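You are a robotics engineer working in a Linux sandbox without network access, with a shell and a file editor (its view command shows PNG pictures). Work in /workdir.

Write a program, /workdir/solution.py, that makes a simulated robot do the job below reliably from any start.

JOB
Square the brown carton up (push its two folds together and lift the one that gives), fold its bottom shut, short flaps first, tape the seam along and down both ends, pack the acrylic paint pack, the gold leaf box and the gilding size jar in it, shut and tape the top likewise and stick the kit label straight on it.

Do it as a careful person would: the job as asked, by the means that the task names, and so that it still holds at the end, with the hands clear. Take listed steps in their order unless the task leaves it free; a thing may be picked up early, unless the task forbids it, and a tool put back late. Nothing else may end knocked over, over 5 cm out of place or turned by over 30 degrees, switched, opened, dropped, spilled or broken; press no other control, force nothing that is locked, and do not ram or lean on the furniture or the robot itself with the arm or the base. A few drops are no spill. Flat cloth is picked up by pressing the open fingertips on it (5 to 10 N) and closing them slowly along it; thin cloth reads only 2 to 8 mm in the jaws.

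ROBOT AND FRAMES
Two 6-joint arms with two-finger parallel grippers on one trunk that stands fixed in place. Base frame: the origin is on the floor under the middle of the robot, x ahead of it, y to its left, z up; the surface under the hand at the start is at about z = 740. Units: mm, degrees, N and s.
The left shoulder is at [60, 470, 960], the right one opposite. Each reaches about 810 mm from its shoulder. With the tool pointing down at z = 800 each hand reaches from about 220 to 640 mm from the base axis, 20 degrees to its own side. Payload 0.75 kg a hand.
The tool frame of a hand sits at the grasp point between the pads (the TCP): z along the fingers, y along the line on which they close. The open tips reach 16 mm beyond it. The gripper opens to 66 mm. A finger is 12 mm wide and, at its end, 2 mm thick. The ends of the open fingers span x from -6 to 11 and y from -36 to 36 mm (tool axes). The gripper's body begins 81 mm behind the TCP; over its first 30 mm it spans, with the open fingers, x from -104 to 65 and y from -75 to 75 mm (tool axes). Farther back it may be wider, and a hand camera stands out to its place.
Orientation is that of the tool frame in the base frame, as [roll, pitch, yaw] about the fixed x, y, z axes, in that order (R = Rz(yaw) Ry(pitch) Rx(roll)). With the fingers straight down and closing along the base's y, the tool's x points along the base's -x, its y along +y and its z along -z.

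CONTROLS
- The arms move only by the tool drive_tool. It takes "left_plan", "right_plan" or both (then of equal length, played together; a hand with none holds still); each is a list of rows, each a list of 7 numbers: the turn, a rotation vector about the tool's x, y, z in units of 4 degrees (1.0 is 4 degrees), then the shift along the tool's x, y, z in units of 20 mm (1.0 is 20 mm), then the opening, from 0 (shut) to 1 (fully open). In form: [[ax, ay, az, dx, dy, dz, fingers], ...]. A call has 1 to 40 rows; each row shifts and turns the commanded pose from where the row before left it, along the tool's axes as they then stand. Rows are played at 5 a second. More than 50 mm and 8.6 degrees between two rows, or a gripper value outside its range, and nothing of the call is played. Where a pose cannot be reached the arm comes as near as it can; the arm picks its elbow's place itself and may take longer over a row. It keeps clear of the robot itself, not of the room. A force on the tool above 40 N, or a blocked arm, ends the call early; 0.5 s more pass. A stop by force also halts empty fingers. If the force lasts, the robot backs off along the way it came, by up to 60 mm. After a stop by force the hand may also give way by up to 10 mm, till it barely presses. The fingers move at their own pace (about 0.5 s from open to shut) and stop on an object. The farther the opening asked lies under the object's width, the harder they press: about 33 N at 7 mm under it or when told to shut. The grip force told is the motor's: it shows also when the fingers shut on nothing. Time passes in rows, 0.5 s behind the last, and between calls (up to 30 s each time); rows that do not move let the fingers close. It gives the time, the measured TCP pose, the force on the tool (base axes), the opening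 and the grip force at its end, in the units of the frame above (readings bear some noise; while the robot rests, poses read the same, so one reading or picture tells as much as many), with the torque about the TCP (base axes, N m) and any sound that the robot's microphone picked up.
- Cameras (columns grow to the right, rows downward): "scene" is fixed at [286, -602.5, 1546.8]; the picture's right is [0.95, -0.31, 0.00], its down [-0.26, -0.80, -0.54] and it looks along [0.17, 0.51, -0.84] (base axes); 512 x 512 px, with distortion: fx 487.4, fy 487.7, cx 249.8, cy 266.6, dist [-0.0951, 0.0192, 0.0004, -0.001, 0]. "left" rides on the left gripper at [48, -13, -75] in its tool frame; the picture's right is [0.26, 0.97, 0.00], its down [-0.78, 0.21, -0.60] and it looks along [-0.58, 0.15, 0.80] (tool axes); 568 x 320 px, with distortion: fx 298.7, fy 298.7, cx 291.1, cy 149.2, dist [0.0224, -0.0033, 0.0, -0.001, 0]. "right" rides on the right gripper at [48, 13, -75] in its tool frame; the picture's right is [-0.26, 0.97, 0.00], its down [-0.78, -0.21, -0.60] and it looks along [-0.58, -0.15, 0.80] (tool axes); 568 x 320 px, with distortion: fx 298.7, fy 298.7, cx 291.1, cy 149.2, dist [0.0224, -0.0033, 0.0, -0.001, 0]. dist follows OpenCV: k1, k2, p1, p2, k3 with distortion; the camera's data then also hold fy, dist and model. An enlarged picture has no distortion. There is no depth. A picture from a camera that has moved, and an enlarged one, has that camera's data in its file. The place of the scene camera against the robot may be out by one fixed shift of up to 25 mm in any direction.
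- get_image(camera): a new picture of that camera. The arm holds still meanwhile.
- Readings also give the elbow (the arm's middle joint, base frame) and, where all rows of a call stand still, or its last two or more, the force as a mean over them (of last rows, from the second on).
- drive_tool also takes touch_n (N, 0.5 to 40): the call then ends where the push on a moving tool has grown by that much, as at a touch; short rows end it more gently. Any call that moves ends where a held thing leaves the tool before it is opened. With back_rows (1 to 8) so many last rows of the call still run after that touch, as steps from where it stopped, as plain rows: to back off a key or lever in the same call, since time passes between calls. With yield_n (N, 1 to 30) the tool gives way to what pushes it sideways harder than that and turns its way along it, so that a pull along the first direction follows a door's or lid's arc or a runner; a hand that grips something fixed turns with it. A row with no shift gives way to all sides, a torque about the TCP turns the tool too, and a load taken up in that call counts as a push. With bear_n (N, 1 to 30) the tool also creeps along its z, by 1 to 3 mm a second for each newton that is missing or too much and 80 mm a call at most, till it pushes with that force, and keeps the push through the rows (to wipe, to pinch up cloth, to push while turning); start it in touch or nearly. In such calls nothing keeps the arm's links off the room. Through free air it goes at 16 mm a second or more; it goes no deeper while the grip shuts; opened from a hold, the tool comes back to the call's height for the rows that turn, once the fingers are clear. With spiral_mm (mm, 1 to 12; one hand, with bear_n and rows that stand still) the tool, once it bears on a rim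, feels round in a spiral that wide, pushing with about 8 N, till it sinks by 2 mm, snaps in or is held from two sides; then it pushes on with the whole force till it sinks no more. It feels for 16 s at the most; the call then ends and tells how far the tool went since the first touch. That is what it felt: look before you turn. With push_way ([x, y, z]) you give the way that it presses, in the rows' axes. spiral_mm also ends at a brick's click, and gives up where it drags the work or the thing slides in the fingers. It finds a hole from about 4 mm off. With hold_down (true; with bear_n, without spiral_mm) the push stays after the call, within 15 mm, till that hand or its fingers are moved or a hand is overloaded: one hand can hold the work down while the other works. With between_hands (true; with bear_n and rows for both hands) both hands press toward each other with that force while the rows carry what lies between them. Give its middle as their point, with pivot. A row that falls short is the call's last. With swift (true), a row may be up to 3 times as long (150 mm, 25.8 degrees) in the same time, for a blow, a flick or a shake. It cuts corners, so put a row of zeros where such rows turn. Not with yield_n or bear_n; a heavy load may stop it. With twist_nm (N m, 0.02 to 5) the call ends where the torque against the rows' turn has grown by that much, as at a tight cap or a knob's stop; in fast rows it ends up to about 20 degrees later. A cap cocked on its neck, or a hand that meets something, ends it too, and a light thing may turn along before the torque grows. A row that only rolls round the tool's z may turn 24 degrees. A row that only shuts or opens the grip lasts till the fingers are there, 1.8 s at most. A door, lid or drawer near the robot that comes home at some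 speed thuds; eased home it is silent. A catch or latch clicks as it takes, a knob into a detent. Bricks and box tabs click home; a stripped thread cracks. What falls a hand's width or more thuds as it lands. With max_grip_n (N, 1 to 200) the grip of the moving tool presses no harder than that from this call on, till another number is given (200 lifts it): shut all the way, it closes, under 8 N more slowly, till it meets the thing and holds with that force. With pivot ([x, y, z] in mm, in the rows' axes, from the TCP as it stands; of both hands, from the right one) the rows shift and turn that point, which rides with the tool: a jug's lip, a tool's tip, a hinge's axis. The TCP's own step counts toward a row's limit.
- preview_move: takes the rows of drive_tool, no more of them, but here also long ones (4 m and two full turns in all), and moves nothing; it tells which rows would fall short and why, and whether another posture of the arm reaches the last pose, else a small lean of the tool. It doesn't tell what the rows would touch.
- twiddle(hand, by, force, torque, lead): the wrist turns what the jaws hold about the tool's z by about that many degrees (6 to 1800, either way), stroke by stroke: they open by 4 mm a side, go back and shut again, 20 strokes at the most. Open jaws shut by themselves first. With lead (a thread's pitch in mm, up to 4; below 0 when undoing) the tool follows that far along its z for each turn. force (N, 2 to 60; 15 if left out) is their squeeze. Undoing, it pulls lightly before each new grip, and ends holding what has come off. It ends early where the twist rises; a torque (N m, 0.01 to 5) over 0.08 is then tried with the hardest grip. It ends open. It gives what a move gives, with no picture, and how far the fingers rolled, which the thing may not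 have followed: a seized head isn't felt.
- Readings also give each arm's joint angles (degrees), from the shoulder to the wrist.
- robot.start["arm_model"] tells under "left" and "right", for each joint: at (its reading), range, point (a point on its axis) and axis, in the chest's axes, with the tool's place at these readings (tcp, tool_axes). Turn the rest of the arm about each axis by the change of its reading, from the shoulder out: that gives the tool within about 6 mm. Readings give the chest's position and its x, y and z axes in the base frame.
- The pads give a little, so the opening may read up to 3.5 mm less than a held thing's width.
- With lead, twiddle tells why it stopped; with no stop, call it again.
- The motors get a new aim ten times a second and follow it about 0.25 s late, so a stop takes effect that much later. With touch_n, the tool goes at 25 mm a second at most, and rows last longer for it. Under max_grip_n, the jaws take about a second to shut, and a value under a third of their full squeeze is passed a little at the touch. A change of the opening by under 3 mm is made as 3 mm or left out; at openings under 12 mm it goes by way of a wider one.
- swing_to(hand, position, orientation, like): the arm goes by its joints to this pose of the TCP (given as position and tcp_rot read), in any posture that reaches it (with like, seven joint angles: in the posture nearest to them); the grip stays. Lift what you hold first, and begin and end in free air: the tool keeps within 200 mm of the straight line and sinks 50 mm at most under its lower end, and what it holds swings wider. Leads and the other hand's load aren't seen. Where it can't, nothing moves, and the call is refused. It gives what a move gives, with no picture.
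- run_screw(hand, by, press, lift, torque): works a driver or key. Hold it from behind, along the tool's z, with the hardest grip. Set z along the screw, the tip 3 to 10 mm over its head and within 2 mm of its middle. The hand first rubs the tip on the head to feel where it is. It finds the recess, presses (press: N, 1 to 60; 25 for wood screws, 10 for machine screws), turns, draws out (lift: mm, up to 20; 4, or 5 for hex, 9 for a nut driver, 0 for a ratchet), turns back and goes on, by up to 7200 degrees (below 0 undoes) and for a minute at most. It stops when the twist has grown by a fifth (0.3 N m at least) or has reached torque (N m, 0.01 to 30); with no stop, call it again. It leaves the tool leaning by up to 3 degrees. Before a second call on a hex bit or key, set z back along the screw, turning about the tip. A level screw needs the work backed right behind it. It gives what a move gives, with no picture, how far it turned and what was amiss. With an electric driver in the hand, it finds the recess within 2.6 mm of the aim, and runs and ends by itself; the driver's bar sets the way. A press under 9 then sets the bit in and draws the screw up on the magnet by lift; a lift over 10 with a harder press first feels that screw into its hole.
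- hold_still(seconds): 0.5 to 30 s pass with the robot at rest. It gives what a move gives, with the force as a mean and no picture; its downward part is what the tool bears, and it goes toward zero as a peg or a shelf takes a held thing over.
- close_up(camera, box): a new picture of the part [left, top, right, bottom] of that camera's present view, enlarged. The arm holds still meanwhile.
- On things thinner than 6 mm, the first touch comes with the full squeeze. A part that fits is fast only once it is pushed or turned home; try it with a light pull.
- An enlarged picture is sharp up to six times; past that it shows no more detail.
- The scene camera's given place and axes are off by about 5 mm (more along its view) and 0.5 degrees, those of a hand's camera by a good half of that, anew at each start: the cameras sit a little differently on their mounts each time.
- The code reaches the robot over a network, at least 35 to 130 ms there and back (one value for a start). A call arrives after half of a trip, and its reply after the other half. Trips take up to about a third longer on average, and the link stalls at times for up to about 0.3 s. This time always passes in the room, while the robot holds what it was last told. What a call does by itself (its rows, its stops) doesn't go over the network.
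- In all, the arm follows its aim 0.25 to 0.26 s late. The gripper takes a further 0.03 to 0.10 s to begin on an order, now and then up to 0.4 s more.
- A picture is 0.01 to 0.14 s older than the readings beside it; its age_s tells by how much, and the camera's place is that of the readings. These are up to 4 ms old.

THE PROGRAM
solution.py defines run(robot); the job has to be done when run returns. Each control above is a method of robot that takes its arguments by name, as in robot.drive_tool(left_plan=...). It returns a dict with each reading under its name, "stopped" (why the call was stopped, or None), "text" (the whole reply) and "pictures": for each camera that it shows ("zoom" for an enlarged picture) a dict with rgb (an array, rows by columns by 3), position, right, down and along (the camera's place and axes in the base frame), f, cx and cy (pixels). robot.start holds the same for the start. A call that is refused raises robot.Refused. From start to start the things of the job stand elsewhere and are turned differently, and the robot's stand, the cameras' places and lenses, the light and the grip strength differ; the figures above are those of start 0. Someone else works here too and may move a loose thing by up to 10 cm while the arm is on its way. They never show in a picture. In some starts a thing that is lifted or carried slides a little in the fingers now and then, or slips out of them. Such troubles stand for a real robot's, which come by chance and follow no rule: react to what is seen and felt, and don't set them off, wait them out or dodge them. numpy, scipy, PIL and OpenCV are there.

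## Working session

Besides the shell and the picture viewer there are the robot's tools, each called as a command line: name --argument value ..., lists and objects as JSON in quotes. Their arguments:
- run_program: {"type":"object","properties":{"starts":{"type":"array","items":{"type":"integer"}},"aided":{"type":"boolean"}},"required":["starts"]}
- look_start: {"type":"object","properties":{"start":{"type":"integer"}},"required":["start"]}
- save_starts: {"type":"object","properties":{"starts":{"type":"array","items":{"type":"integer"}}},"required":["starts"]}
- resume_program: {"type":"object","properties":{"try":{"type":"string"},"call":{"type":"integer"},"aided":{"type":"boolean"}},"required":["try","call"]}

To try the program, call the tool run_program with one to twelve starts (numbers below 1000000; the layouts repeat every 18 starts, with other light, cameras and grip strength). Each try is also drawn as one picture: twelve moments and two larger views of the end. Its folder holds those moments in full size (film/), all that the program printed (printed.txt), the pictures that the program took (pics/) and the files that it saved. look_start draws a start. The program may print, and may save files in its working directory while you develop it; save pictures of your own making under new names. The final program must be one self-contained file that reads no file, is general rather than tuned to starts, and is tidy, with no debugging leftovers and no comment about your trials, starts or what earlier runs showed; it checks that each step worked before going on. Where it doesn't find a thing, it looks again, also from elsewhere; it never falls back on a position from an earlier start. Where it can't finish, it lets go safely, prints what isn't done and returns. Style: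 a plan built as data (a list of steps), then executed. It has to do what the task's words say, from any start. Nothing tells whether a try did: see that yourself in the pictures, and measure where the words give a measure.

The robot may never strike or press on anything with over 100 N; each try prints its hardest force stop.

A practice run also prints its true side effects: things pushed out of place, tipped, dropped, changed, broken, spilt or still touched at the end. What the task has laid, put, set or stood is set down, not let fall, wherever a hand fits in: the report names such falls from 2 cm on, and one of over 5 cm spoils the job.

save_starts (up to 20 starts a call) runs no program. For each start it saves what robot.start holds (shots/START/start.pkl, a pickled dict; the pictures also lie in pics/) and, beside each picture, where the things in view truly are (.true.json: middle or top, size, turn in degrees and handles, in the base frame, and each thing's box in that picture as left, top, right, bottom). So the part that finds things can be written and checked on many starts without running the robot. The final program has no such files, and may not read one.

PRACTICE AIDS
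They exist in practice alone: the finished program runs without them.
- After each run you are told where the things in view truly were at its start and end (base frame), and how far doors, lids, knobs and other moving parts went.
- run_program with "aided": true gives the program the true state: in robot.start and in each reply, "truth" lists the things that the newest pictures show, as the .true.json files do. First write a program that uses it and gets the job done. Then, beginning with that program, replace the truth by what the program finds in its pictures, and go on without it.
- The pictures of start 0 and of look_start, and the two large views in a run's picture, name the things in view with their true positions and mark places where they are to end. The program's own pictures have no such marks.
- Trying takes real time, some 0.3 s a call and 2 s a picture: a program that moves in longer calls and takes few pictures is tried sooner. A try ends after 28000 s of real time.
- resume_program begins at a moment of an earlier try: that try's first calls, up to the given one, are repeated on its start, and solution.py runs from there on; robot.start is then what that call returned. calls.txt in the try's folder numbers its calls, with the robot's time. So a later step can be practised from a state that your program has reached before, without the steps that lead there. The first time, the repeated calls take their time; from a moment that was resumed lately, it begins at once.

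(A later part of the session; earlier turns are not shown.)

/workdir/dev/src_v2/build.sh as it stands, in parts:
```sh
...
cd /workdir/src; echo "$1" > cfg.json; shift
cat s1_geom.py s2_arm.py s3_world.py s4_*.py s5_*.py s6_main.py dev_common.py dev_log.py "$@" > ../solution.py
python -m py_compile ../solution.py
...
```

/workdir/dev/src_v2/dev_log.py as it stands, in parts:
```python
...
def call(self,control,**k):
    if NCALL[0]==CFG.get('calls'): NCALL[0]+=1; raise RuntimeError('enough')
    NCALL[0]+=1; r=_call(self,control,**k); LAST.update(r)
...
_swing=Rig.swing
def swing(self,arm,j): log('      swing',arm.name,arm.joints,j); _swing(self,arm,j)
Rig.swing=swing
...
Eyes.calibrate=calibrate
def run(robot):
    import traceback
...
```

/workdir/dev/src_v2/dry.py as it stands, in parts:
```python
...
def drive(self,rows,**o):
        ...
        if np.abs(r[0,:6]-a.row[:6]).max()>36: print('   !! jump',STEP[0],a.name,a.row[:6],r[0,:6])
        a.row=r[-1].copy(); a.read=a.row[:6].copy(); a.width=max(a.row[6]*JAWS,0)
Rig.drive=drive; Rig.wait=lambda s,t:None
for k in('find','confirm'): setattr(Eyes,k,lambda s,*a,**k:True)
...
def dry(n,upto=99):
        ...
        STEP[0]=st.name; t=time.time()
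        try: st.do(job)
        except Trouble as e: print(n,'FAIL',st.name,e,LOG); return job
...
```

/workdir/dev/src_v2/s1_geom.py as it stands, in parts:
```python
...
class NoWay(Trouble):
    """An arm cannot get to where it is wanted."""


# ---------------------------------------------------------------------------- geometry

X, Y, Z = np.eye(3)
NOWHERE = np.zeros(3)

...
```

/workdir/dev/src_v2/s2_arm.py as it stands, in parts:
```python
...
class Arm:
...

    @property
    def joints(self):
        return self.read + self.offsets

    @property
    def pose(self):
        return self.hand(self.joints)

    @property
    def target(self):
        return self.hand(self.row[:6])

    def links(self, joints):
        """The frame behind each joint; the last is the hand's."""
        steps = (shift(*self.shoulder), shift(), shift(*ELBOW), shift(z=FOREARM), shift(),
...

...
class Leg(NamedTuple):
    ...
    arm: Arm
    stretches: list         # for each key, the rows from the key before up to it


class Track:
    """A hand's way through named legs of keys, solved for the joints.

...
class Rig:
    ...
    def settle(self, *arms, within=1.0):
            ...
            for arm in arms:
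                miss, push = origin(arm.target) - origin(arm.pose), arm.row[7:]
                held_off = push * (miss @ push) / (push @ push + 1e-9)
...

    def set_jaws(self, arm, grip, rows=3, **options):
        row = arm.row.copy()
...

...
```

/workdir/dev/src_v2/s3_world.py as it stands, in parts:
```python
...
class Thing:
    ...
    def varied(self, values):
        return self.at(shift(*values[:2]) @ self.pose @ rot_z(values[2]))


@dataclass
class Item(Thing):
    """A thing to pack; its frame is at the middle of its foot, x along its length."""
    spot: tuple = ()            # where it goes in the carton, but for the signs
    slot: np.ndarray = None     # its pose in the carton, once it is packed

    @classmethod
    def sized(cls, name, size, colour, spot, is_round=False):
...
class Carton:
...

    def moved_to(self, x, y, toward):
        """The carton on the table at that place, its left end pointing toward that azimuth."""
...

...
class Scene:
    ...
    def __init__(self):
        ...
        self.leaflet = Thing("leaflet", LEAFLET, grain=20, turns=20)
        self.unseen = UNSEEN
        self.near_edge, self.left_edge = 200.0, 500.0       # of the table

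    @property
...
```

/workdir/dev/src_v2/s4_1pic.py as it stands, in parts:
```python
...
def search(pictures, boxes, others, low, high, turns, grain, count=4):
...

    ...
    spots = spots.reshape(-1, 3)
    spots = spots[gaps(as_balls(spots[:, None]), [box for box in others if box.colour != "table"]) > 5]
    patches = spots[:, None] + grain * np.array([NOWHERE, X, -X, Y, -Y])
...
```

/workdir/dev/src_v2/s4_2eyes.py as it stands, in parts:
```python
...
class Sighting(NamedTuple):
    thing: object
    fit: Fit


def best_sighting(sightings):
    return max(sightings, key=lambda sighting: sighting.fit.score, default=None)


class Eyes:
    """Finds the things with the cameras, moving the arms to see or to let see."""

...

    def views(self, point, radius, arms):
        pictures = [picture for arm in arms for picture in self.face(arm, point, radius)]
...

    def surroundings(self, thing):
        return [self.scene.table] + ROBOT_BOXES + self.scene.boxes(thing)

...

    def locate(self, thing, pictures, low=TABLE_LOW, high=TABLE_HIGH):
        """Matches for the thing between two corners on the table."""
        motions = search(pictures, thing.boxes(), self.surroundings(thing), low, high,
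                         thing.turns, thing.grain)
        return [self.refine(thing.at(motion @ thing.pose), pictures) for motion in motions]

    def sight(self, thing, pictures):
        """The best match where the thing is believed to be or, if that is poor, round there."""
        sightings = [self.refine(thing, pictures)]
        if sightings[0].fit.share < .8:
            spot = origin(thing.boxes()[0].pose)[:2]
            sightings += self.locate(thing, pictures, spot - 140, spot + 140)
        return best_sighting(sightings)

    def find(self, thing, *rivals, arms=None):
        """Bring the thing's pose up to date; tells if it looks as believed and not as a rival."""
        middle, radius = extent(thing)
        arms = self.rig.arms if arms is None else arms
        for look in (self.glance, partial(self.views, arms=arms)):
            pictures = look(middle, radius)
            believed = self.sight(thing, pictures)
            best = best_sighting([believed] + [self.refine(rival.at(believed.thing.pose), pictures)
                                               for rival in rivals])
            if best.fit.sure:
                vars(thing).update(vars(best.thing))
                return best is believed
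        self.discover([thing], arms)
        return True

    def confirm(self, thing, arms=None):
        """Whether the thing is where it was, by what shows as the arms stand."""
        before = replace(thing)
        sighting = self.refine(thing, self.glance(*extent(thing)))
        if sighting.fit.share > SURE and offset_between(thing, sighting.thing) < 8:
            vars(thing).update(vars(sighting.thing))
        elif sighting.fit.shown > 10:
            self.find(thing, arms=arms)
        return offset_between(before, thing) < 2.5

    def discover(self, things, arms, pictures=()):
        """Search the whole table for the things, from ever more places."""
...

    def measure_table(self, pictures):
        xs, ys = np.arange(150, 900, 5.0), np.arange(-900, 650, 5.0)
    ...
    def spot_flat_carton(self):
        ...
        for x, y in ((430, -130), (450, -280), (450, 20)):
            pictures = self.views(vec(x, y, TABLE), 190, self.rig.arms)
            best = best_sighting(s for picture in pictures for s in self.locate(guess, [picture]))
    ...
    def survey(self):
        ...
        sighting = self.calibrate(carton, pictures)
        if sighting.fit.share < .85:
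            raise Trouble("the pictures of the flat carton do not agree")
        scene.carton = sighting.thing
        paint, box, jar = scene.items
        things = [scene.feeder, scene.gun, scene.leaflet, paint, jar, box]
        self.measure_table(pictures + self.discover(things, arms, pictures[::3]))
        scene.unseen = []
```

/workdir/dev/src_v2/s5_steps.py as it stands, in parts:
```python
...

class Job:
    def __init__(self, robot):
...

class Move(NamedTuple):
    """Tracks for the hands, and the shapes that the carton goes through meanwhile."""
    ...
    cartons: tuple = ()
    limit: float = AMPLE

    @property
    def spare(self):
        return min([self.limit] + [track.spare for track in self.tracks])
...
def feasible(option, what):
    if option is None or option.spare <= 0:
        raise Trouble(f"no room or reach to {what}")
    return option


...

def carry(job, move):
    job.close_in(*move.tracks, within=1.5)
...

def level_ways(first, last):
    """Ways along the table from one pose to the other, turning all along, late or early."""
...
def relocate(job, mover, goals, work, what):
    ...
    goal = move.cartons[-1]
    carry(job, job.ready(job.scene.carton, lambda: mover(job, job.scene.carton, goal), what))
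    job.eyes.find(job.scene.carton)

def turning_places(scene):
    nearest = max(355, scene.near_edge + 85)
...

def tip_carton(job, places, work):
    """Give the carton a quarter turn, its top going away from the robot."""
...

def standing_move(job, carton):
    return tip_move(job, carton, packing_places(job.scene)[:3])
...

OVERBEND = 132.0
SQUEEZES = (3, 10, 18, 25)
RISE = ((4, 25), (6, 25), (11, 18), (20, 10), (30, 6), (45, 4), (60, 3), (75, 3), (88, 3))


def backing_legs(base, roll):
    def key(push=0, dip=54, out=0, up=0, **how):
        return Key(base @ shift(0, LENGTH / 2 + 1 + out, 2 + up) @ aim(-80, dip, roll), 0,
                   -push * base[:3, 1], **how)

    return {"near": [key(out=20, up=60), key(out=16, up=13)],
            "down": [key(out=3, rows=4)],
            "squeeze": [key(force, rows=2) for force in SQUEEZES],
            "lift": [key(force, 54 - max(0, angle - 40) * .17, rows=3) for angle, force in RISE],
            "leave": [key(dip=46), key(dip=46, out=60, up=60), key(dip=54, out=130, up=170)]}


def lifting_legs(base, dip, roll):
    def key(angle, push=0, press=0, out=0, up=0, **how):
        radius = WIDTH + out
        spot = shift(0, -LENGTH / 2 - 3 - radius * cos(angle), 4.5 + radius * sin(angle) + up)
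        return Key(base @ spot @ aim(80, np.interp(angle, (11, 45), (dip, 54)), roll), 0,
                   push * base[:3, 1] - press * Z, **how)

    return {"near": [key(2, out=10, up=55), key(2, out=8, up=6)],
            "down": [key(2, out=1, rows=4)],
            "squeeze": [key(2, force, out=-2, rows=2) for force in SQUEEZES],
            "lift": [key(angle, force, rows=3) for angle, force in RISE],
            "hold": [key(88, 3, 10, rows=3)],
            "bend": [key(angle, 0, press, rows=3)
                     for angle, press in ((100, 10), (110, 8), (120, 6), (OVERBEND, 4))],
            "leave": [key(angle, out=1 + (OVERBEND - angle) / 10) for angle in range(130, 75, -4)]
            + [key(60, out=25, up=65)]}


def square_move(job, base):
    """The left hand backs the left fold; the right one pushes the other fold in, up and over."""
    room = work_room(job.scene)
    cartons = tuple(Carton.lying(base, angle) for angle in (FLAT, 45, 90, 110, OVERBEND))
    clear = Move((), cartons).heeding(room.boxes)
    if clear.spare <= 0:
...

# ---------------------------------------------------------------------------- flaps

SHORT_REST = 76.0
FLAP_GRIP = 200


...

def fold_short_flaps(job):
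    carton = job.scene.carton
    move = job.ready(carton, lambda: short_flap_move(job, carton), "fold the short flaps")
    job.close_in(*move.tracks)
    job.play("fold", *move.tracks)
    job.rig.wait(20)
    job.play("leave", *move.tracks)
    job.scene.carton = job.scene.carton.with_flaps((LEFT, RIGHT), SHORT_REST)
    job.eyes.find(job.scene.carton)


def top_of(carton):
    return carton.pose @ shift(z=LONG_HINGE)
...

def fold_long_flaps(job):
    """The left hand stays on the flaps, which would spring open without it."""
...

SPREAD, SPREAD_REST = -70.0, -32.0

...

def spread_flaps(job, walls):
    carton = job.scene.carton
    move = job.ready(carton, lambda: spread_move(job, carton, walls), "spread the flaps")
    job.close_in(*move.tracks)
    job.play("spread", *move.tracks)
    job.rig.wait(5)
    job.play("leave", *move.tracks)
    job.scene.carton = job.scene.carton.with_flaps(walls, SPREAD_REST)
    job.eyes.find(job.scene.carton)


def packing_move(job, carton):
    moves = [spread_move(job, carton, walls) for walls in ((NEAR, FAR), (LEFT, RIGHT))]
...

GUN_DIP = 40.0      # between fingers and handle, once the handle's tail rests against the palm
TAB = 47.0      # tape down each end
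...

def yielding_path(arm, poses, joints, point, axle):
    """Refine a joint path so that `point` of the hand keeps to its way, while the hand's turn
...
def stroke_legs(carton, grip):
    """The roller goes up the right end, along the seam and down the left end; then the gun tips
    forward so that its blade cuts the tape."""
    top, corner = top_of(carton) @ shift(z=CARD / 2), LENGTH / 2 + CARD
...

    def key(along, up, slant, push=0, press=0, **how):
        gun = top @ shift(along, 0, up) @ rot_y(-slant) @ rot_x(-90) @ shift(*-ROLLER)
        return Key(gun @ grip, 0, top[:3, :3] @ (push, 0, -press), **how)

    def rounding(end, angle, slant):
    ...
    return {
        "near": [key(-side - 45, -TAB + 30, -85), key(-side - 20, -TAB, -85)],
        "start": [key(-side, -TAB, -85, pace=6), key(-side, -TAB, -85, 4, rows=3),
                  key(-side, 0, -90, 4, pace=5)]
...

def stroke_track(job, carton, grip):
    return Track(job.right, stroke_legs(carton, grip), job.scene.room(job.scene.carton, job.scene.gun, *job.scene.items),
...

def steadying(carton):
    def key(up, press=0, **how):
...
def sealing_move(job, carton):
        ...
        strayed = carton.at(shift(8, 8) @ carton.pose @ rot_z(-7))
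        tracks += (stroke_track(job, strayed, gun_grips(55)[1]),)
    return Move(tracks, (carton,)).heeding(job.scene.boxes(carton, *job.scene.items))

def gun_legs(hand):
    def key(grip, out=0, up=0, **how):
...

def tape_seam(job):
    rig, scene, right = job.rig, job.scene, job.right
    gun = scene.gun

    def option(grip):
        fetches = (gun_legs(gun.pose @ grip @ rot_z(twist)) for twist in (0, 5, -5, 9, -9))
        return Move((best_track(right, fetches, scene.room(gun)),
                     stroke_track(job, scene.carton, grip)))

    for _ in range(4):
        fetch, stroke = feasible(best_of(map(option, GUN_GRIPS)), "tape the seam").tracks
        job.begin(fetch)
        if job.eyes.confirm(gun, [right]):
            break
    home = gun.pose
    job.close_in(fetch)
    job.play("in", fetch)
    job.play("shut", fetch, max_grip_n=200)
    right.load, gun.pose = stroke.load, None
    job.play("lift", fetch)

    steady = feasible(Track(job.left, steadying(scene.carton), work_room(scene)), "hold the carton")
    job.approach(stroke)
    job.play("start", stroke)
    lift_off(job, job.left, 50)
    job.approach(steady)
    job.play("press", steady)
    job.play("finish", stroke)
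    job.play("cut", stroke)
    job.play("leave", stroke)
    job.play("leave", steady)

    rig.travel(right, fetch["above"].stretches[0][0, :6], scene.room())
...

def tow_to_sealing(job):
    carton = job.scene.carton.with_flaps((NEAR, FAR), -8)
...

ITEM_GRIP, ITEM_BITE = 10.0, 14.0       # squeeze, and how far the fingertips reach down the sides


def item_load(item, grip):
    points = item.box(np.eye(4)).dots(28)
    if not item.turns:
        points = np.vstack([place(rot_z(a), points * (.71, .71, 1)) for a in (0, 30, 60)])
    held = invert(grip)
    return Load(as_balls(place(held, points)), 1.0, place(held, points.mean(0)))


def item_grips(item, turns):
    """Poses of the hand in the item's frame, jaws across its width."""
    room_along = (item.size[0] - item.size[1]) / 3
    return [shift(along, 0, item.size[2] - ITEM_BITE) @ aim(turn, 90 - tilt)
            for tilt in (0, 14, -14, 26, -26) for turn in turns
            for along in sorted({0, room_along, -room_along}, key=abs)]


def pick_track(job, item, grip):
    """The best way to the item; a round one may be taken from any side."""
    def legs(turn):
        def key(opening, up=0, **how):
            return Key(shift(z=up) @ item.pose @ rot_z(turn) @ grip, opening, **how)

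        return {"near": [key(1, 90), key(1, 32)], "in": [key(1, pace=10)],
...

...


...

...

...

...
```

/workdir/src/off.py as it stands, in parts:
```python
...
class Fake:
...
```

```bash
cd /workdir/src; export OMP_NUM_THREADS=1 OPENBLAS_NUM_THREADS=1
python - <<'P'
exec(open('/tmp/ed.py').read())
# ---- geometry / arm
sub('s1_geom.py','''    """An arm cannot get to where it is wanted."""
''','''    """An arm cannot get to where it is wanted."""


def require(condition, complaint):
    if not condition:
        raise Trouble(complaint)
''')
sub('s2_arm.py','''    def links(self, joints):''','''    @property
    def miss(self):
        """From where the hand is to where it is aimed."""
        return origin(self.target) - origin(self.pose)

    @property
    def push(self):
        return self.row[7:]

    @property
    def is_free(self):
        return not self.push.any() and not self.load.weight

    def links(self, joints):''')
sub('s2_arm.py','miss, push = origin(arm.target) - origin(arm.pose), arm.row[7:]','miss, push = arm.miss, arm.push')
sub('s2_arm.py','''    stretches: list         # for each key, the rows from the key before up to it
''','''    stretches: list         # for each key, the rows from the key before up to it

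    def reversed(self):
        return self._replace(stretches=[rows[::-1] for rows in self.stretches[::-1]])
''')
between('s2_arm.py','    def set_jaws(','    def swing(','')
# ---- world
sub('s3_world.py','''        return self.at(shift(*values[:2]) @ self.pose @ rot_z(values[2]))
''','''        return self.at(shift(*values[:2]) @ self.pose @ rot_z(values[2]))

    def rivals(self):
        """Other shapes that the thing may have where it is."""
        return []

    def postures(self):
        """The ways in which it may rest on the table."""
        return [self if self.pose is not None else self.at(shift(z=TABLE + self.height))]
''')
sub('s3_world.py','''    def moved_to(self, x, y, toward):''','''    def rivals(self):
        if not self.stands:
            return [Carton.lying(self.base, shear) for shear in range(2, 125, 15)
                    if abs(shear - self.shear) > 10 and self.flaps.max() < 45]
        return [self.with_flaps([wall], angle) for wall in range(4) for angle in (-30, 5, 45, 80)
                if abs(angle - self.flaps[0, wall]) > 20]

    def postures(self):
        tipped = self.tipped()
        turned = [tipped, tipped.tipped().tipped()] if self.shear > 60 else []
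        return [self] + [each.moved_to(0, 0, heading(self.pose)).upright() for each in turned]

    def moved_to(self, x, y, toward):''')
sub('s3_world.py','''        self.unseen = UNSEEN
''','''        self.unseen = UNSEEN
        self.seams = 0          # that are taped
''')
# ---- eyes
between('s4_2eyes.py','    def views(','    def surroundings(','''    def watchers(self, y):
        """The free arms that can look at that part of the table."""
        return [arm for arm in self.rig.arms if arm.is_free and arm.side * y > -300]

    def views(self, point, radius):
        pictures = [picture for arm in self.watchers(point[1]) for picture in self.face(arm, point, radius)]
        return pictures + [self.zoom(point, radius + 100)]

''')
between('s4_2eyes.py','    def locate(','    def measure_table(','''    def locate(self, thing, pictures, low=TABLE_LOW, high=TABLE_HIGH):
        """Matches for the thing between two corners on the table."""
        others = self.scene.boxes(thing)
        motions = search(pictures, thing.boxes(), self.surroundings(thing), low, high,
                         thing.turns, thing.grain)
        sightings = [self.refine(thing.at(motion @ thing.pose), pictures) for motion in motions]
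        return [sighting for sighting in sightings
                if gaps(as_balls(origin(sighting.thing.boxes()[0].pose)[None]), others) > 14]

    def sight(self, thing, pictures):
        """The best match for the thing; if it is poor as believed, also near by or in other shapes."""
        best = self.refine(thing, pictures)
        if best.fit.share < .8:
            spot = origin(thing.boxes()[0].pose)[:2]
            best = best_sighting([best] + self.locate(thing, pictures, spot - 140, spot + 140))
        while best.fit.share < .88:
            rival = best_sighting(self.refine(rival, pictures) for rival in best.thing.rivals())
            if rival is None or rival.fit.score < best.fit.score + 15:
                break
            best = rival
        return best

    def find(self, thing):
        """Bring what is believed about the thing up to date."""
        middle, radius = extent(thing)
        for look in (self.glance, self.views):
            if self.sight(thing, look(middle, radius)).tell(thing):
                return
        self.discover([thing])

    def confirm(self, thing, tolerance):
        """Whether the thing is where it is believed to be, by what shows as the arms stand."""
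        sighting = self.refine(thing, self.glance(*extent(thing)))
        near = offset_between(thing, sighting.thing) < tolerance + sighting.fit.doubt
        sighting.tell(thing)
        return sighting.fit.shown < 12 or (near and sighting.fit.share > SURE)

    def discover(self, things, pictures=()):
        """Search the whole table for the things, from ever more places."""
        missing, pictures = list(things), list(pictures)
        for spots in LOOKOUTS:
            for x, y in spots:
                arm = self.rig.left if y > -100 else self.rig.right
                if arm.is_free:
                    pictures += self.face(arm, vec(x, y, TABLE), 160)
            pictures.append(self.snap(self.fixed))
            for thing in list(missing):
                best = best_sighting(sighting for posture in thing.postures()
                                     for sighting in self.locate(posture, pictures))
                if best and self.sight(best.thing, pictures).tell(thing):
                    missing = [other for other in missing if other is not thing]
            if not missing:
                return pictures
        raise Trouble("cannot find the " + " and the ".join(thing.name for thing in missing))

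''')
sub('s4_2eyes.py','''    fit: Fit

''','''    fit: Fit

    def tell(self, thing):
        """If the sighting is sure, let the thing be as it was seen."""
        if self.fit.sure:
            vars(thing).update(vars(self.thing))
        return self.fit.sure

''')
sub('s4_2eyes.py','pictures = self.views(vec(x, y, TABLE), 190, self.rig.arms)','pictures = self.views(vec(x, y, TABLE), 190)')
sub('s4_2eyes.py','self.discover(things, arms, pictures[::3])','self.discover(things, pictures[::3])')
sub('s4_2eyes.py','''        if sighting.fit.share < .85:
            raise Trouble("the pictures of the flat carton do not agree")
''','''        require(sighting.fit.share > .8, "the pictures of the flat carton do not agree")
''')
sub('s4_1pic.py','if box.colour != "table"]) > 5]','if box.colour != "table"]) > 12]')

# ---- steps
F='s5_steps.py'
between(F,'class Job:','class Move(','''class Grasp(NamedTuple):
    """How a hand holds a thing."""
    arm: Arm
    pose: np.ndarray    # of the hand, in the thing's frame
    width: float
    opening: float      # with which the hand comes to the thing
    squeeze: float
    load: Load

    @property
    def holds(self):
        return abs(self.arm.width - self.width) < 4


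class Job:
    """The robot at work, with what it knows and what it holds."""

    def __init__(self, robot):
        self.rig = Rig(robot)
        self.scene = Scene()
        self.eyes = Eyes(self.rig, self.scene)
        self.left, self.right = self.rig.arms
        self.held = None        # a thing in hand, the grasp, and the pose it was taken from
        self.retries = 0        # of the present step

    def begin(self, *tracks):
        """Bring the arms to the starts of their tracks."""
        for track in tracks:
            self.rig.travel(track.arm, track.rows[0, :6], self.scene.room(), track.rows[0, 6])

    def play(self, name, *tracks, **options):
        self.rig.play(*(track[name] for track in tracks), **options)

    def close_in(self, *tracks):
        self.play("near", *tracks)
        self.rig.settle(*(track.arm for track in tracks))

    def approach(self, *tracks):
        self.begin(*tracks)
        self.close_in(*tracks)

    def reach(self, thing, plan, what, hands=2):
        """Plan a move, clear its way and bring the hands of its first tracks close to the thing;
        all over again if the thing then turns out to be elsewhere."""
        for attempt in range(6):
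            move = feasible(plan(), what)
            if move.cartons and make_way(self, move):
                continue
            tracks = move.tracks[:hands]
            idle = self.rig.other(tracks[0].arm)
            if idle.is_free and ball_gaps(tracks[0].balls(), idle.body()).min() < (40 if hands == 2 else 150):
                self.eyes.rest(idle, origin(thing.pose))
            self.begin(*tracks)
            if self.eyes.confirm(thing, 2 + attempt):
                self.close_in(*tracks)
                if self.eyes.confirm(thing, 5 + attempt):
                    return move
                self.rig.play(*(track["near"].reversed() for track in tracks))
            self.eyes.find(thing)
        raise Trouble(f"the {thing.name} does not stay in one place")

    def pick_up(self, thing, grasp, track):
        arm = grasp.arm
        self.play("in", track)
        require(np.linalg.norm(arm.miss) < 8, f"the hand does not get round the {thing.name}")
        self.play("shut", track, max_grip_n=grasp.squeeze)
        require(grasp.holds, f"the jaws have missed the {thing.name}")
        self.held = thing, grasp, arm.target @ invert(grasp.pose)
        arm.load, thing.pose = grasp.load, None
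        self.play("lift", track)
        self.check_hold()

    def check_hold(self):
        thing, grasp, _ = self.held
        require(grasp.holds, f"the {thing.name} has slipped")

    def set_down(self, track):
        """Set down the thing in hand; returns its pose."""
        _, grasp, _ = self.held
        self.approach(track)
        self.check_hold()
        self.play("down", track)
        pose = grasp.arm.target @ invert(grasp.pose)
        self.held, grasp.arm.load = None, Load()
        self.play("open", track)
        self.play("leave", track)
        return pose

    def put_back(self):
        thing, grasp, home = self.held
        self.set_down(feasible(put_track(grasp, home, self.scene.room()), f"put the {thing.name} back"))
        thing.pose = home

    def draw_back(self, arm, ways=((40, 40), (50, 0), (0, 50), (0, 0))):
        """Ease the hand's push, open it a little if it is empty, and take it up and back."""
        grip = arm.row[6] if arm.load.weight else min(1, (arm.width + 10) / JAWS)
        ways = ({"away": [Key(arm.target, grip, rows=3), Key(shift(z=up) @ arm.target @ back(out), grip)]}
                for up, out in ways)
        self.play("away", feasible(best_track(arm, ways, Room([]), start=arm.row), "draw back"))

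    def let_go(self):
        """Put back what is in hand, free both hands, and look for what has slipped."""
        lost = None
        if self.held and self.held[1].arm.width < self.held[1].width - 4:
            lost, grasp, home = self.held
            lost.pose = shift(*origin(grasp.arm.pose @ invert(home @ grasp.pose))[:2] * 0) @ home
            self.held, grasp.arm.load = None, Load()
        for arm in (self.right, self.left):
            with suppress(Trouble):
                self.draw_back(arm)
                if self.held and self.held[1].arm is arm:
                    self.put_back()
        if lost:
            self.eyes.find(lost)


''')
sub(F,'''            lost.pose = shift(*origin(grasp.arm.pose @ invert(home @ grasp.pose))[:2] * 0) @ home
''','''            lost.pose = shift(*(origin(grasp.arm.pose) - origin(home @ grasp.pose))[:2]) @ home
''')
sub(F,'''    if option is None or option.spare <= 0:
        raise Trouble(f"no room or reach to {what}")
    return option
''','''    require(option is not None and option.spare > 0, f"no room or reach to {what}")
    return option


def pick_track(grasp, poses, room):
    """The best way to take a thing from above, as if it had one of these poses."""
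    def legs(pose):
        def key(opening, up=0, **how):
            return Key(shift(z=up) @ pose @ grasp.pose, opening, **how)

        return {"near": [key(grasp.opening, 90), key(grasp.opening, 40)], "in": [key(grasp.opening, pace=10)],
                "shut": [key(0), key(0, rows=7)], "lift": [key(0, 80, pace=15)]}

    return best_track(grasp.arm, map(legs, poses), room)


def put_track(grasp, pose, room, clear=80):
    def key(opening, up=0, **how):
        return Key(shift(z=up) @ pose @ grasp.pose, opening, **how)

    held, loose = grasp.width / JAWS, min(1, (grasp.width + 10) / JAWS)
    legs = {"near": [key(held, clear), key(held, 14)], "down": [key(held, 1, pace=4)],
            "open": [key(loose, rows=3)], "leave": [key(loose, clear + 10, pace=15)]}
    track = Track(grasp.arm, legs, room, load=grasp.load)
    if track.rows is not None:
        track.rows[:track.spans["down"][-1].stop, 6] = 0
    return track
''')
between(F,'def carry(job, move):','def level_ways','''def carry(job, move, pinched):
    job.play("take", *move.tracks, max_grip_n=HARDEST)
    if pinched:
        check_pinch(*job.rig.arms)
    job.play("move", *move.tracks)
    job.rig.settle(*job.rig.arms, within=2.5)
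    job.scene.carton = move.cartons[-1].upright()
    job.play("leave", *move.tracks)


''')
between(F,'    carry(job, job.ready(','def turning_places','''    move = job.reach(job.scene.carton, lambda: mover(job, job.scene.carton, goal), what)
    carry(job, move, pinched=mover is tow_move)


''')
between(F,'def tip_carton(','def standing_move','''def set_carton(job, standing, places, work):
    """Set the carton down at one of the places, standing or lying as asked. If that takes a quarter
    turn, its top goes away from the robot."""
    carton = job.scene.carton
    turned = carton if carton.stands == standing else carton.tipped()
    relocate(job, lift_move, [turned.moved_to(*p) for p in places(job.scene)], work, "turn the carton")


''')
between(F,'OVERBEND = 132.0','# ---------------------------------------------------------------------------- flaps','''OVERBEND = 132.0
SQUEEZES = (.12, .4, .72, 1)
RISE = ((4, 25), (6, 25), (11, 18), (20, 10), (30, 6), (45, 4), (60, 3), (75, 3), (88, 3))


def rise_from(shear):
    """The squeeze to begin with, and the angles between the walls on the way up, with theirs."""
    return np.interp(shear, *np.transpose(RISE)), [stage for stage in RISE if stage[0] > min(shear, 80)]


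def backing_legs(carton, roll):
    base, (squeeze, rise) = carton.base, rise_from(carton.shear)

    def key(push=0, angle=carton.shear, off=0, up=0, **how):
        dip = 54 - max(0, angle - 40) * .17
        return Key(base @ shift(0, LENGTH / 2 + 1 + off, 2 + up) @ aim(-80, dip, roll), 0,
                   -push * base[:3, 1] - min(push, 2) * Z, **how)

    return {"near": [key(off=20, up=60), key(off=16, up=13)],
            "down": [key(off=3, rows=4)],
            "squeeze": [key(share * squeeze, rows=2) for share in SQUEEZES],
            "lift": [key(force, angle, rows=3) for angle, force in rise],
            "leave": [key(angle=88), key(angle=88, off=60, up=60), key(angle=40, off=130, up=170)]}


def lifting_legs(carton, height, dip, roll):
    """The fingertip meets the fold at that height over the table."""
    base, (squeeze, rise) = carton.base, rise_from(carton.shear)

    def key(angle=carton.shear, push=0, press=0, out=0, off=0, up=0, **how):
        radius, low = WIDTH + out, np.interp(angle, (11, 30), (height - 5.2, 4.5))
        spot = shift(0, -LENGTH / 2 - 3 - off - radius * cos(angle), low + radius * sin(angle) + up)
        return Key(base @ spot @ aim(80, np.interp(angle, (11, 45), (dip, 54)), roll), 0,
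                   push * base[:3, 1] - press * Z, **how)

    return {"near": [key(off=12, up=55), key(off=10, up=8)],
            "down": [key(off=1, rows=4)],
            "squeeze": [key(push=share * squeeze, off=-2, rows=2) for share in SQUEEZES],
            "lift": [key(angle, force, rows=3) for angle, force in rise],
            "hold": [key(88, 3, 10, rows=3)],
            "bend": [key(angle, 0, press, rows=3)
                     for angle, press in ((100, 10), (110, 8), (120, 6), (OVERBEND, 4))],
            "leave": [key(angle, out=1 + (OVERBEND - angle) / 10) for angle in range(130, 75, -4)]
            + [key(60, out=25, up=65)]}


def square_move(job, carton):
    """The left hand backs the left fold; the right one pushes the other fold in, up and over."""
    room = work_room(job.scene)
    cartons = tuple(Carton.lying(carton.base, angle) for angle in (FLAT, 45, 90, 110, OVERBEND))
    clear = Move((), cartons).heeding(room.boxes)
    if clear.spare <= 0:
        return clear
    height = (6.5, 4.5, 8)[job.retries % 3]
    return clear._replace(tracks=(
        best_track(job.left, (backing_legs(carton, roll) for roll in (80, -100)), room),
        best_track(job.right, (lifting_legs(carton, height, dip, roll)
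                               for dip in (54, 66) for roll in (-80, 100)), room)))


def erecting_move(job, carton):
    """The move to square the carton up, rated also by whether it can then be stood up."""
    move = square_move(job, carton)
    if move.spare <= 0:
        return move
    stood = tip_move(job, Carton.lying(carton.base, 90), sealing_places(job.scene)[:2])
    return move._replace(limit=min(move.limit, stood.spare))


def lay_carton_ready(job):
    nearest = max(335, job.scene.near_edge + 75)
    places = sorted(itertools.product(nearest + vec(0, 20, 40, 60), range(-260, -19, 20),
                                      range(-24, 25, 12)),
                    key=lambda p: math.hypot(p[0] - 385, p[1] + 125, 4 * p[2]))
    relocate(job, drag_move, [Carton.lying(shift(x, y, TABLE) @ rot_z(a), FLAT) for x, y, a in places],
             erecting_move, "square the carton")


def square_carton(job):
    carton = job.scene.carton
    left, right = job.reach(carton, lambda: square_move(job, carton), "square the carton").tracks
    job.play("down", left, right)
    job.rig.settle(*job.rig.arms, within=.7)
    job.play("squeeze", left, right)
    require(all(arm.miss @ unit(arm.push) > -12 for arm in job.rig.arms), "a finger has slipped off its fold")
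    job.play("lift", left, right)
    job.scene.carton = Carton.lying(carton.base, 90)
    job.play("hold", right)
    job.play("leave", left)
    job.play("bend", right)
    job.rig.wait(8)
    job.play("leave", right)


''')
sub(F,'FLAP_GRIP = 200\n','HARDEST = 200       # squeeze\n')
between(F,'def fold_short_flaps(','def top_of','''def fold_short_flaps(job):
    carton = job.scene.carton
    move = job.reach(carton, lambda: short_flap_move(job, carton), "fold the short flaps")
    job.play("fold", *move.tracks)
    job.scene.carton = carton.with_flaps((LEFT, RIGHT), SHORT_REST)
    job.rig.wait(20)
    job.play("leave", *move.tracks)


''')
between(F,'def fold_long_flaps(','SPREAD, SPREAD_REST','''def check_pinch(*arms):
    require(all(1 < arm.width < 6 for arm in arms), "the jaws have missed a flap")


def fold_long_flaps(job):
    """The left hand stays on the flaps, which would spring open without it."""
    scene = job.scene

    def fold(track, wall, angle):
        job.play("in", track)
        job.play("shut", track, max_grip_n=HARDEST)
        check_pinch(track.arm)
        job.play("fold", track)
        scene.carton = scene.carton.with_flaps([wall], angle)

    hold, near, far, cover = job.reach(
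        scene.carton, lambda: closing_move(job, scene.carton), "fold the long flaps").tracks
    job.play("press", hold)
    fold(near, NEAR, 76)
    scene.carton = scene.carton.with_flaps((LEFT, RIGHT), 88)
    job.play("leave", hold)
    job.approach(far)
    fold(far, FAR, 66)
    job.play("leave", near)
    scene.carton = scene.carton.with_flaps([NEAR], 45)
    job.approach(cover)
    job.play("catch", cover)
    job.play("leave", far)
    job.play("press", cover)
    scene.carton = scene.carton.with_flaps(range(4), 90)


''')
between(F,'def spread_flaps(','def packing_move','''def spread_flaps(job, walls):
    carton = job.scene.carton
    move = job.reach(carton, lambda: spread_move(job, carton, walls), "spread the flaps")
    job.play("spread", *move.tracks)
    job.scene.carton = carton.with_flaps(walls, SPREAD_REST)
    job.rig.wait(5)
    job.play("leave", *move.tracks)


''')
between(F,'GUN_DIP = 40.0','def yielding_path','''# The angle between fingers and handle: for taping, and once the gun has sagged in a weak grip.
GUN_DIP, SAGGED_DIP = 55.0, 40.0
TAB = 47.0      # tape down each end


def gun_grip(taken, dip):
    """The hand in the gun's frame, once the gun has swivelled from one dip to the other."""
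    depth = 21.5 / sin(taken)
    return shift(-27 - depth * cos(taken), -18, 0) @ aim(0, dip, 180) @ shift(z=depth)


def gun_grasp(arm, taken):
    sagged, gun = (invert(gun_grip(taken, dip)) for dip in (SAGGED_DIP, GUN_DIP))
    load = Load(np.vstack([place_balls(each, GUN_BALLS) for each in (sagged, gun)]),
                GUN_WEIGHT, place(gun, (5, -10, 0)), place(gun, ROLLER))
    return Grasp(arm, gun_grip(taken, taken), 21.8, .55, HARDEST, load)


''')
sub(F,'''    """The roller goes up the right end, along the seam and down the left end; then the gun tips
    forward so that its blade cuts the tape."""''','''    """The gun's nose is laid against the near wall, which undoes any sag. The roller then goes up
    the right end, along the seam and down the left end, and the gun tips forward to cut the tape."""''')
sub(F,'''    def key(along, up, slant, push=0, press=0, **how):
        gun = top @ shift(along, 0, up) @ rot_y(-slant) @ rot_x(-90) @ shift(*-ROLLER)
        return Key(gun @ grip, 0, top[:3, :3] @ (push, 0, -press), **how)
''','''    def key(along, up, slant, push=0, press=0, across=0, aside=0, **how):
        gun = top @ shift(along, across, up) @ rot_y(-slant) @ rot_x(-90) @ shift(*-ROLLER)
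        return Key(gun @ grip, 0, top[:3, :3] @ (push, -aside, -press), **how)

    def seating(off, up=-20, along=-80, **how):
        return key(along, up, -85, across=WIDTH / 2 + CARD + GUN_HEIGHT + ROLLER[2] + off, **how)
''')
sub(F,'''        "near": [key(-side - 45, -TAB + 30, -85), key(-side - 20, -TAB, -85)],
''','''        "near": [seating(70, 30), seating(62)],
        "seat": [seating(0, aside=1, pace=6), seating(0, aside=1, rows=3)],
        "round": [seating(20), seating(20, along=-side - 35), key(-side - 35, -30, -85, across=40),
                  key(-side - 20, -TAB, -85)],
''')
between(F,'def stroke_track(','def steadying','''def stroke_track(job, carton, taken=GUN_DIP):
    grip, scene = gun_grip(taken, GUN_DIP), job.scene
    return Track(job.right, stroke_legs(carton, grip), scene.room(scene.carton, scene.gun, *scene.items),
                 load=gun_grasp(job.right, taken).load, solver=stroke_solver(grip))


''')
sub(F,'stroke_track(job, strayed, gun_grips(55)[1])','stroke_track(job, strayed)')
between(F,'def gun_legs(','def tow_to_sealing','''def tape_seam(job):
    scene, gun = job.scene, job.scene.gun

    def option(taken):
        grasp = gun_grasp(job.right, taken)
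        handle = shift(*origin(grasp.pose))
        askew = (gun.pose @ handle @ rot_z(turn) @ invert(handle) for turn in (0, 6, -6, 12, -12))
        return Move((pick_track(grasp, askew, scene.room(gun)), stroke_track(job, scene.carton, taken)),
                    grasp=grasp)

    steady = feasible(Track(job.left, steadying(scene.carton), work_room(scene)), "hold the carton")
    move = job.reach(gun, lambda: best_of(map(option, (GUN_DIP, 50, 46))), "tape the seam", hands=1)
    fetch, stroke = move.tracks
    job.pick_up(gun, move.grasp, fetch)
    job.approach(stroke)
    job.check_hold()
    job.play("seat", stroke)
    job.play("round", stroke)
    job.rig.settle(job.right)
    job.play("start", stroke)
    job.draw_back(job.left, [(50, 0)])
    job.approach(steady)
    job.play("press", steady)
    job.play("finish", stroke)
    job.play("cut", stroke)
    job.play("leave", stroke)
    job.play("leave", steady)
    job.put_back()
    scene.seams += 1


''')
sub(F,'''    limit: float = AMPLE

''','''    limit: float = AMPLE
    grasp: Grasp = None

''')
between(F,'ITEM_GRIP, ITEM_BITE','# ---------------------------------------------------------------------------- the label','''ITEM_GRIP, ITEM_BITE = 10.0, 14.0       # squeeze, and how far the fingertips reach down the sides


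def item_grasps(arm, item, turns):
    """Ways to hold the item with the jaws across its width."""
    points = item.box(np.eye(4)).dots(28)
    if not item.turns:
        points = np.vstack([place(rot_z(a), points * (.71, .71, 1)) for a in (0, 30, 60)])
    room_along = (item.size[0] - item.size[1]) / 3
    for tilt, turn, along in itertools.product(
            (0, 14, -14, 26, -26), turns, sorted({0, room_along, -room_along}, key=abs)):
        grip = shift(along, 0, item.size[2] - ITEM_BITE) @ aim(turn, 90 - tilt)
        held = place(invert(grip), points)
        yield Grasp(arm, grip, item.size[1] - 1, 1.0, ITEM_GRIP, Load(as_balls(held), 1.0, held.mean(0)))


def item_pick(scene, item, grasp):
    """The best way to the item; a round one may be taken from any side."""
    turns = (0, 180) if item.turns else range(0, 360, 30)
    return pick_track(grasp, (item.pose @ rot_z(turn) for turn in turns), scene.room(item))


def move_item(job, item, plan, what):
    """Pick the item up and set it down, as the two tracks of the plan have it; returns its pose."""
    move = job.reach(item, plan, what, hands=1)
    job.pick_up(item, move.grasp, move.tracks[0])
    return job.set_down(move.tracks[1])


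def set_aside(job, items, moves):
    """Move one of the items to a free spot on the left of the table."""
    scene = job.scene
    _, item = best_of(((item_pick(scene, item, grasp), item) for item in items
                       for grasp in item_grasps(job.left, item, [0])), lambda option: option[0].spare)
    room = scene.room(item)

    def free_poses():
        for y in np.arange(scene.left_edge - 35, 100, -25):
            for x, turn in itertools.product(np.arange(scene.near_edge + 40, 600, 25), (0, 180, 90, 270)):
                pose = shift(x, y, TABLE) @ rot_z(turn)
                foot = as_balls(item.box(pose).dots(20))
                if (foot[:, 0].min() > scene.near_edge + 12 and foot[:, 1].max() < scene.left_edge - 10
                        and gaps(foot, room.boxes) > 35
                        and not any(move.touches(item.at(pose)) for move in moves)):
                    yield pose

    def plan():
        move = best_of(Move((item_pick(scene, item, grasp),), grasp=grasp)
                       for grasp in item_grasps(job.left, item, [0]))
        put = best_of(put_track(move.grasp, pose, room) for pose in free_poses())
        return put and move._replace(tracks=move.tracks + (put,))

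    pose = move_item(job, item, plan, f"set the {item.name} aside")
    item.pose = shift(*pose[:2, 3], TABLE) @ rot_z(heading(pose))
    job.eyes.find(item)


def pack_item(job, index):
    scene = job.scene
    item, carton = scene.items[index], scene.carton
    packed = [other.box(carton.pose @ other.slot) for other in scene.items if other.slot is not None]
    above_floor = [panel for i, panel in enumerate(carton.boxes()) if i % 3 < 2]
    room = Room(scene.room(carton, item).boxes + above_floor + packed)
    along, across = item.spot
    slots = [shift(s, l, CARD / 2 - SHORT_HINGE) @ rot_z(90)
             for s in (along, -along) for l in {across, -across}]
    slots = [slot for slot in slots if gaps(as_balls(item.box(carton.pose @ slot).dots(20)), packed) > 0]

    def option(lean, grasp, slot):
        edge = math.copysign(item.size[1] / 2, slot[0, 3])
        leaning = slot @ shift(y=edge) @ rot_x(-math.copysign(lean, edge)) @ shift(y=-edge)
        put = put_track(grasp, carton.pose @ leaning, room, clear=150)
        return Move((item_pick(scene, item, grasp), put) if put.spare > 0 else (put,), grasp=grasp)

    def plan():
        choices = itertools.product((9, 14), item_grasps(job.left, item, (0, 180)), slots)
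        return best_of(itertools.starmap(option, choices))

    job.eyes.rest(job.right, origin(carton.pose))
    spot = origin(invert(carton.pose) @ move_item(job, item, plan, f"pack the {item.name}"))
    item.slot = min(slots, key=lambda slot: np.linalg.norm(origin(slot) - spot))


''')
between(F,'    peel, lay, dab = job.ready(',None,'''    peel, lay, dab = job.reach(
        job.scene.feeder, lambda: label_move(job, spot), "stick the label on", hands=1).tracks
    job.play("in", peel)
    job.play("shut", peel, max_grip_n=HARDEST)
    job.play("peel", peel)
    job.left.load = lay.load
    job.approach(lay)
    job.play("lay", lay)
    job.left.load = Load()
    job.approach(dab)
    job.play("press", dab)
    job.play("leave", lay)
    job.play("dab", dab)


''')
open('s6_main.py','w').write('''# ---------------------------------------------------------------------------- checks

def seen_carton(job):
    job.eyes.find(job.scene.carton)
    return job.scene.carton


def lies_ready(job):
    carton = seen_carton(job)
    return carton.shear > 20 or square_move(job, carton).spare > 0


def is_square(job):
    return abs(seen_carton(job).shear - 90) < 13


def is_set(job, standing, work):
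    carton = seen_carton(job)
    return carton.stands == standing and work(job, carton).spare > 0


def flaps_within(job, walls, least, most):
    angles = seen_carton(job).flaps[0, list(walls)]
    return least < angles.min() and angles.max() < most


def is_held_shut(job):
    return not job.left.is_free and flaps_within(job, range(4), 70, 100)


def is_taped(job, seams):
    return job.scene.seams >= seams and flaps_within(job, range(4), 70, 100)


def is_packed(job, index):
    seen_carton(job)
    return job.scene.items[index].slot is not None


def is_labelled(job):
    seen_carton(job)
    return True


# ---------------------------------------------------------------------------- the plan

class Step(NamedTuple):
    name: str
    do: Callable
    check: Callable
    anchor: bool = False    # after a setback, the work goes on from the last anchor


def setting(name, standing, places, work):
    return Step(name, partial(set_carton, standing=standing, places=places, work=work),
                partial(is_set, standing=standing, work=work), anchor=True)


def sealing(end, seams):
    return [Step(f"fold the short {end} flaps", fold_short_flaps,
                 partial(flaps_within, walls=(LEFT, RIGHT), least=55, most=100)),
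            Step(f"fold the long {end} flaps", fold_long_flaps, is_held_shut),
            Step(f"tape the {end}", tape_seam, partial(is_taped, seams=seams))]


def spreading(kind, walls):
    return Step(f"spread the {kind} flaps", partial(spread_flaps, walls=walls),
                partial(flaps_within, walls=walls, least=-90, most=-12))


PLAN = [
    Step("find the things", lambda job: job.eyes.survey(), lambda job: not job.scene.unseen, anchor=True),
    Step("lay the flat carton ready", lay_carton_ready, lies_ready, anchor=True),
    Step("square the carton up", square_carton, is_square),
    setting("stand it bottom up", True, sealing_places, sealing_move),
    *sealing("bottom", 1),
    setting("lay it on its side", False, turning_places, standing_move),
    setting("stand it top up", True, packing_places, packing_move),
    spreading("long", (NEAR, FAR)),
    spreading("short", (LEFT, RIGHT)),
    *(Step(f"pack the {item.name}", partial(pack_item, index=index), partial(is_packed, index=index))
      for index, item in enumerate(Scene().items)),
    Step("draw it over for taping", tow_to_sealing, partial(is_set, standing=True, work=sealing_move),
         anchor=True),
    *sealing("top", 2),
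    Step("stick the label on", stick_label, is_labelled, anchor=True),
]
MOST_RETRIES = 3


def work_through(job, plan):
    """Carry out the steps, going back after setbacks; returns those that are not done."""
    index, begun, retries = 0, 0, [0] * len(plan)
    while index < len(plan):
        step, job.retries = plan[index], retries[index]
        try:
            if index >= begun or not step.check(job):
                begun = max(begun, index + 1)
                step.do(job)
                require(step.check(job), "it has not worked")
            index += 1
        except Trouble as trouble:
            print(f"Setback at '{step.name}': {trouble}")
            with suppress(Trouble):
                job.let_go()
            retries[index] += 1
            if retries[index] > MOST_RETRIES:
                break
            while index and not plan[index].anchor:
                index -= 1
    return plan[index:]


def run(robot):
    job = Job(robot)
    for step in work_through(job, PLAN):
        print("Not done:", step.name)
''')
# ---- dev overlay
between('dev_log.py','def run(robot):',None,'''class Enough(Exception): pass
def run(robot):
    import traceback,builtins
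    first=CFG.get('first',0)
    if CFG.get('from'): robot.start['pictures']=pickle.load(open(f"/workdir/runs/{CFG['from']}/start.pkl",'rb'))['pictures']
    pickle.dump(dict(robot.start),open('start.pkl','wb'))
    job=Job(robot); count=[0]
    if CFG.get('from'): load_state(job,f"/workdir/runs/{CFG['from']}/ck{first:02d}.pkl")
    def say(*a):
        log('!!',*a); builtins.print(*a)
        if 'Setback' in a[0]:
            snap(job.rig,'setback'); count[0]+=1
            if count[0]>CFG.get('setbacks',99): raise Enough()
    globals()['print']=say
    def wrapped(i,step):
        def do(job): log(f'== {i} {step.name} (call {NCALL[0]}, t {LAST.get("time",0):.0f}, real {time.time()-T0:.0f})'); step.do(job)
        def check(job):
            r=step.check(job)
            if r and not os.path.exists(f'ck{i+1:02d}.pkl'): save_state(job,f'ck{i+1:02d}.pkl')
            return r
        return step._replace(do=do,check=check)
    try:
        plan=[wrapped(i,s) for i,s in enumerate(PLAN)][first:CFG.get('upto',99)]
        for step in work_through(job,plan): print('Not done:',step.name)
        if 'experiment' in globals(): experiment(job)
        log('end',NCALL[0],f'real {time.time()-T0:.0f}'); save_state(job,'ck99.pkl')
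    except Enough: log('enough')
    except Exception:
        log(traceback.format_exc(limit=-4)); snap(job.rig,'fail')
''')
sub('dev_log.py',"raise RuntimeError('enough')","raise Enough()")
sub('dry.py',"a.width=max(a.row[6]*JAWS,0)","a.width=max(a.row[6]*JAWS,0)\n        if a.row[6]==0: a.width=3")
sub('dry.py',"Rig.drive=drive;","Grasp.holds=True; Rig.drive=drive;")
sub('dry.py',"try: st.do(job)","try: st.do(job); require(st.check(job),'check')")
P
python dry.py 13 -v
```

```text
find the things                0.0s ly [ 410.  -200.   746.1] x [   0. -100.    0.] z [-100.   -0.    0.] sh 2 fl [0. 0.] []
lay the flat carton ready      15.7s ly [ 375.  -235.   746.1] x [   0. -100.    0.] z [-100.   -0.    0.] sh 2 fl [0. 0.] ['square the carton: 10', 'set the gold leaf box aside: 12', 'square the carton: 12']
square the carton up           0.2s ly [ 375.  -160.   818.5] x [   0. -100.    0.] z [-100.   -0.    0.] sh 90 fl [0. 0.] ['square the carton: 11']
stand it bottom up             4.8s up [ 365.  -160.   866.5] az 120.0 tilt 0 sh 90 fl [0. 0. 0. 0.] [0. 0. 0. 0.] ['turn the carton: 11', 'turn the carton: 11']
fold the short bottom flaps    0.1s up [ 365.  -160.   866.5] az 120.0 tilt 0 sh 90 fl [ 0. 76.  0. 76.] [0. 0. 0. 0.] ['fold the short flaps: 12']
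fold the long bottom flaps     0.2s up [ 365.  -160.   866.5] az 120.0 tilt 0 sh 90 fl [90. 90. 90. 90.] [0. 0. 0. 0.] ['fold the long flaps: 12']
tape the bottom                1.0s up [ 365.  -160.   866.5] az 120.0 tilt 0 sh 90 fl [90. 90. 90. 90.] [0. 0. 0. 0.] ['hold the carton: 12', 'tape the seam: 12', 'draw back: 12', 'put the tape gun back: 12']
lay it on its side             2.5s ly [355.  -20.  818.5] x [ -0. 100.  -0.] z [100.   0.   0.] sh 90 fl [90.  0.] ['turn the carton: 10', 'set the acrylic paint pack aside: 12', 'set the gold leaf box aside: 12', 'set the gilding size jar aside: 12', 'turn the carton: 10']
stand it top up                1.1s up [345.   10.  792.2] az 90.0 tilt 0 sh 90 fl [0. 0. 0. 0.] [90. 90. 90. 90.] ['turn the carton: 10', 'turn the carton: 10']
spread the long flaps          0.2s up [345.   10.  792.2] az 90.0 tilt 0 sh 90 fl [-32.   0. -32.   0.] [90. 90. 90. 90.] ['spread the flaps: 12']
spread the short flaps         0.1s up [345.   10.  792.2] az 90.0 tilt 0 sh 90 fl [-32. -32. -32. -32.] [90. 90. 90. 90.] ['spread the flaps: 12']
pack the acrylic paint pack    0.8s up [345.   10.  792.2] az 90.0 tilt 0 sh 90 fl [-32. -32. -32. -32.] [90. 90. 90. 90.] ['pack the acrylic paint pack: 3 l:box[422  10 792]ball22@open']
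pack the gold leaf box         0.9s up [345.   10.  792.2] az 90.0 tilt 0 sh 90 fl [-32. -32. -32. -32.] [90. 90. 90. 90.] ['pack the gold leaf box: 3 l:box[345  48 761]ball46@open']
pack the gilding size jar      0.5s up [345.   10.  792.2] az 90.0 tilt 0 sh 90 fl [-32. -32. -32. -32.] [90. 90. 90. 90.] ['pack the gilding size jar: 5 l:box[345  48 761]ball34@open']
draw it over for taping        1.2s up [ 365.  -160.   792.2] az 124.0 tilt 0 sh 90 fl [ -8. -32.  -8. -32.] [90. 90. 90. 90.] ['shut and tape the carton: 12', 'shut and tape the carton: 12']
fold the short top flaps       0.1s up [ 365.  -160.   792.2] az 124.0 tilt 0 sh 90 fl [-8. 76. -8. 76.] [90. 90. 90. 90.] ['fold the short flaps: 12']
fold the long top flaps        0.3s up [ 365.  -160.   792.2] az 124.0 tilt 0 sh 90 fl [90. 90. 90. 90.] [90. 90. 90. 90.] ['fold the long flaps: 12']
tape the top                   0.9s up [ 365.  -160.   792.2] az 124.0 tilt 0 sh 90 fl [90. 90. 90. 90.] [90. 90. 90. 90.] ['hold the carton: 12', 'tape the seam: 12', 'draw back: 12', 'put the tape gun back: 12']
stick the label on             0.1s up [ 365.  -160.   792.2] az 124.0 tilt 0 sh 90 fl [90. 90. 90. 90.] [90. 90. 90. 90.] ['stick the label on: 12']
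13 ok 31s sim 811s arms -15 (tape the bottom) [(375, -160, -90)] []
```

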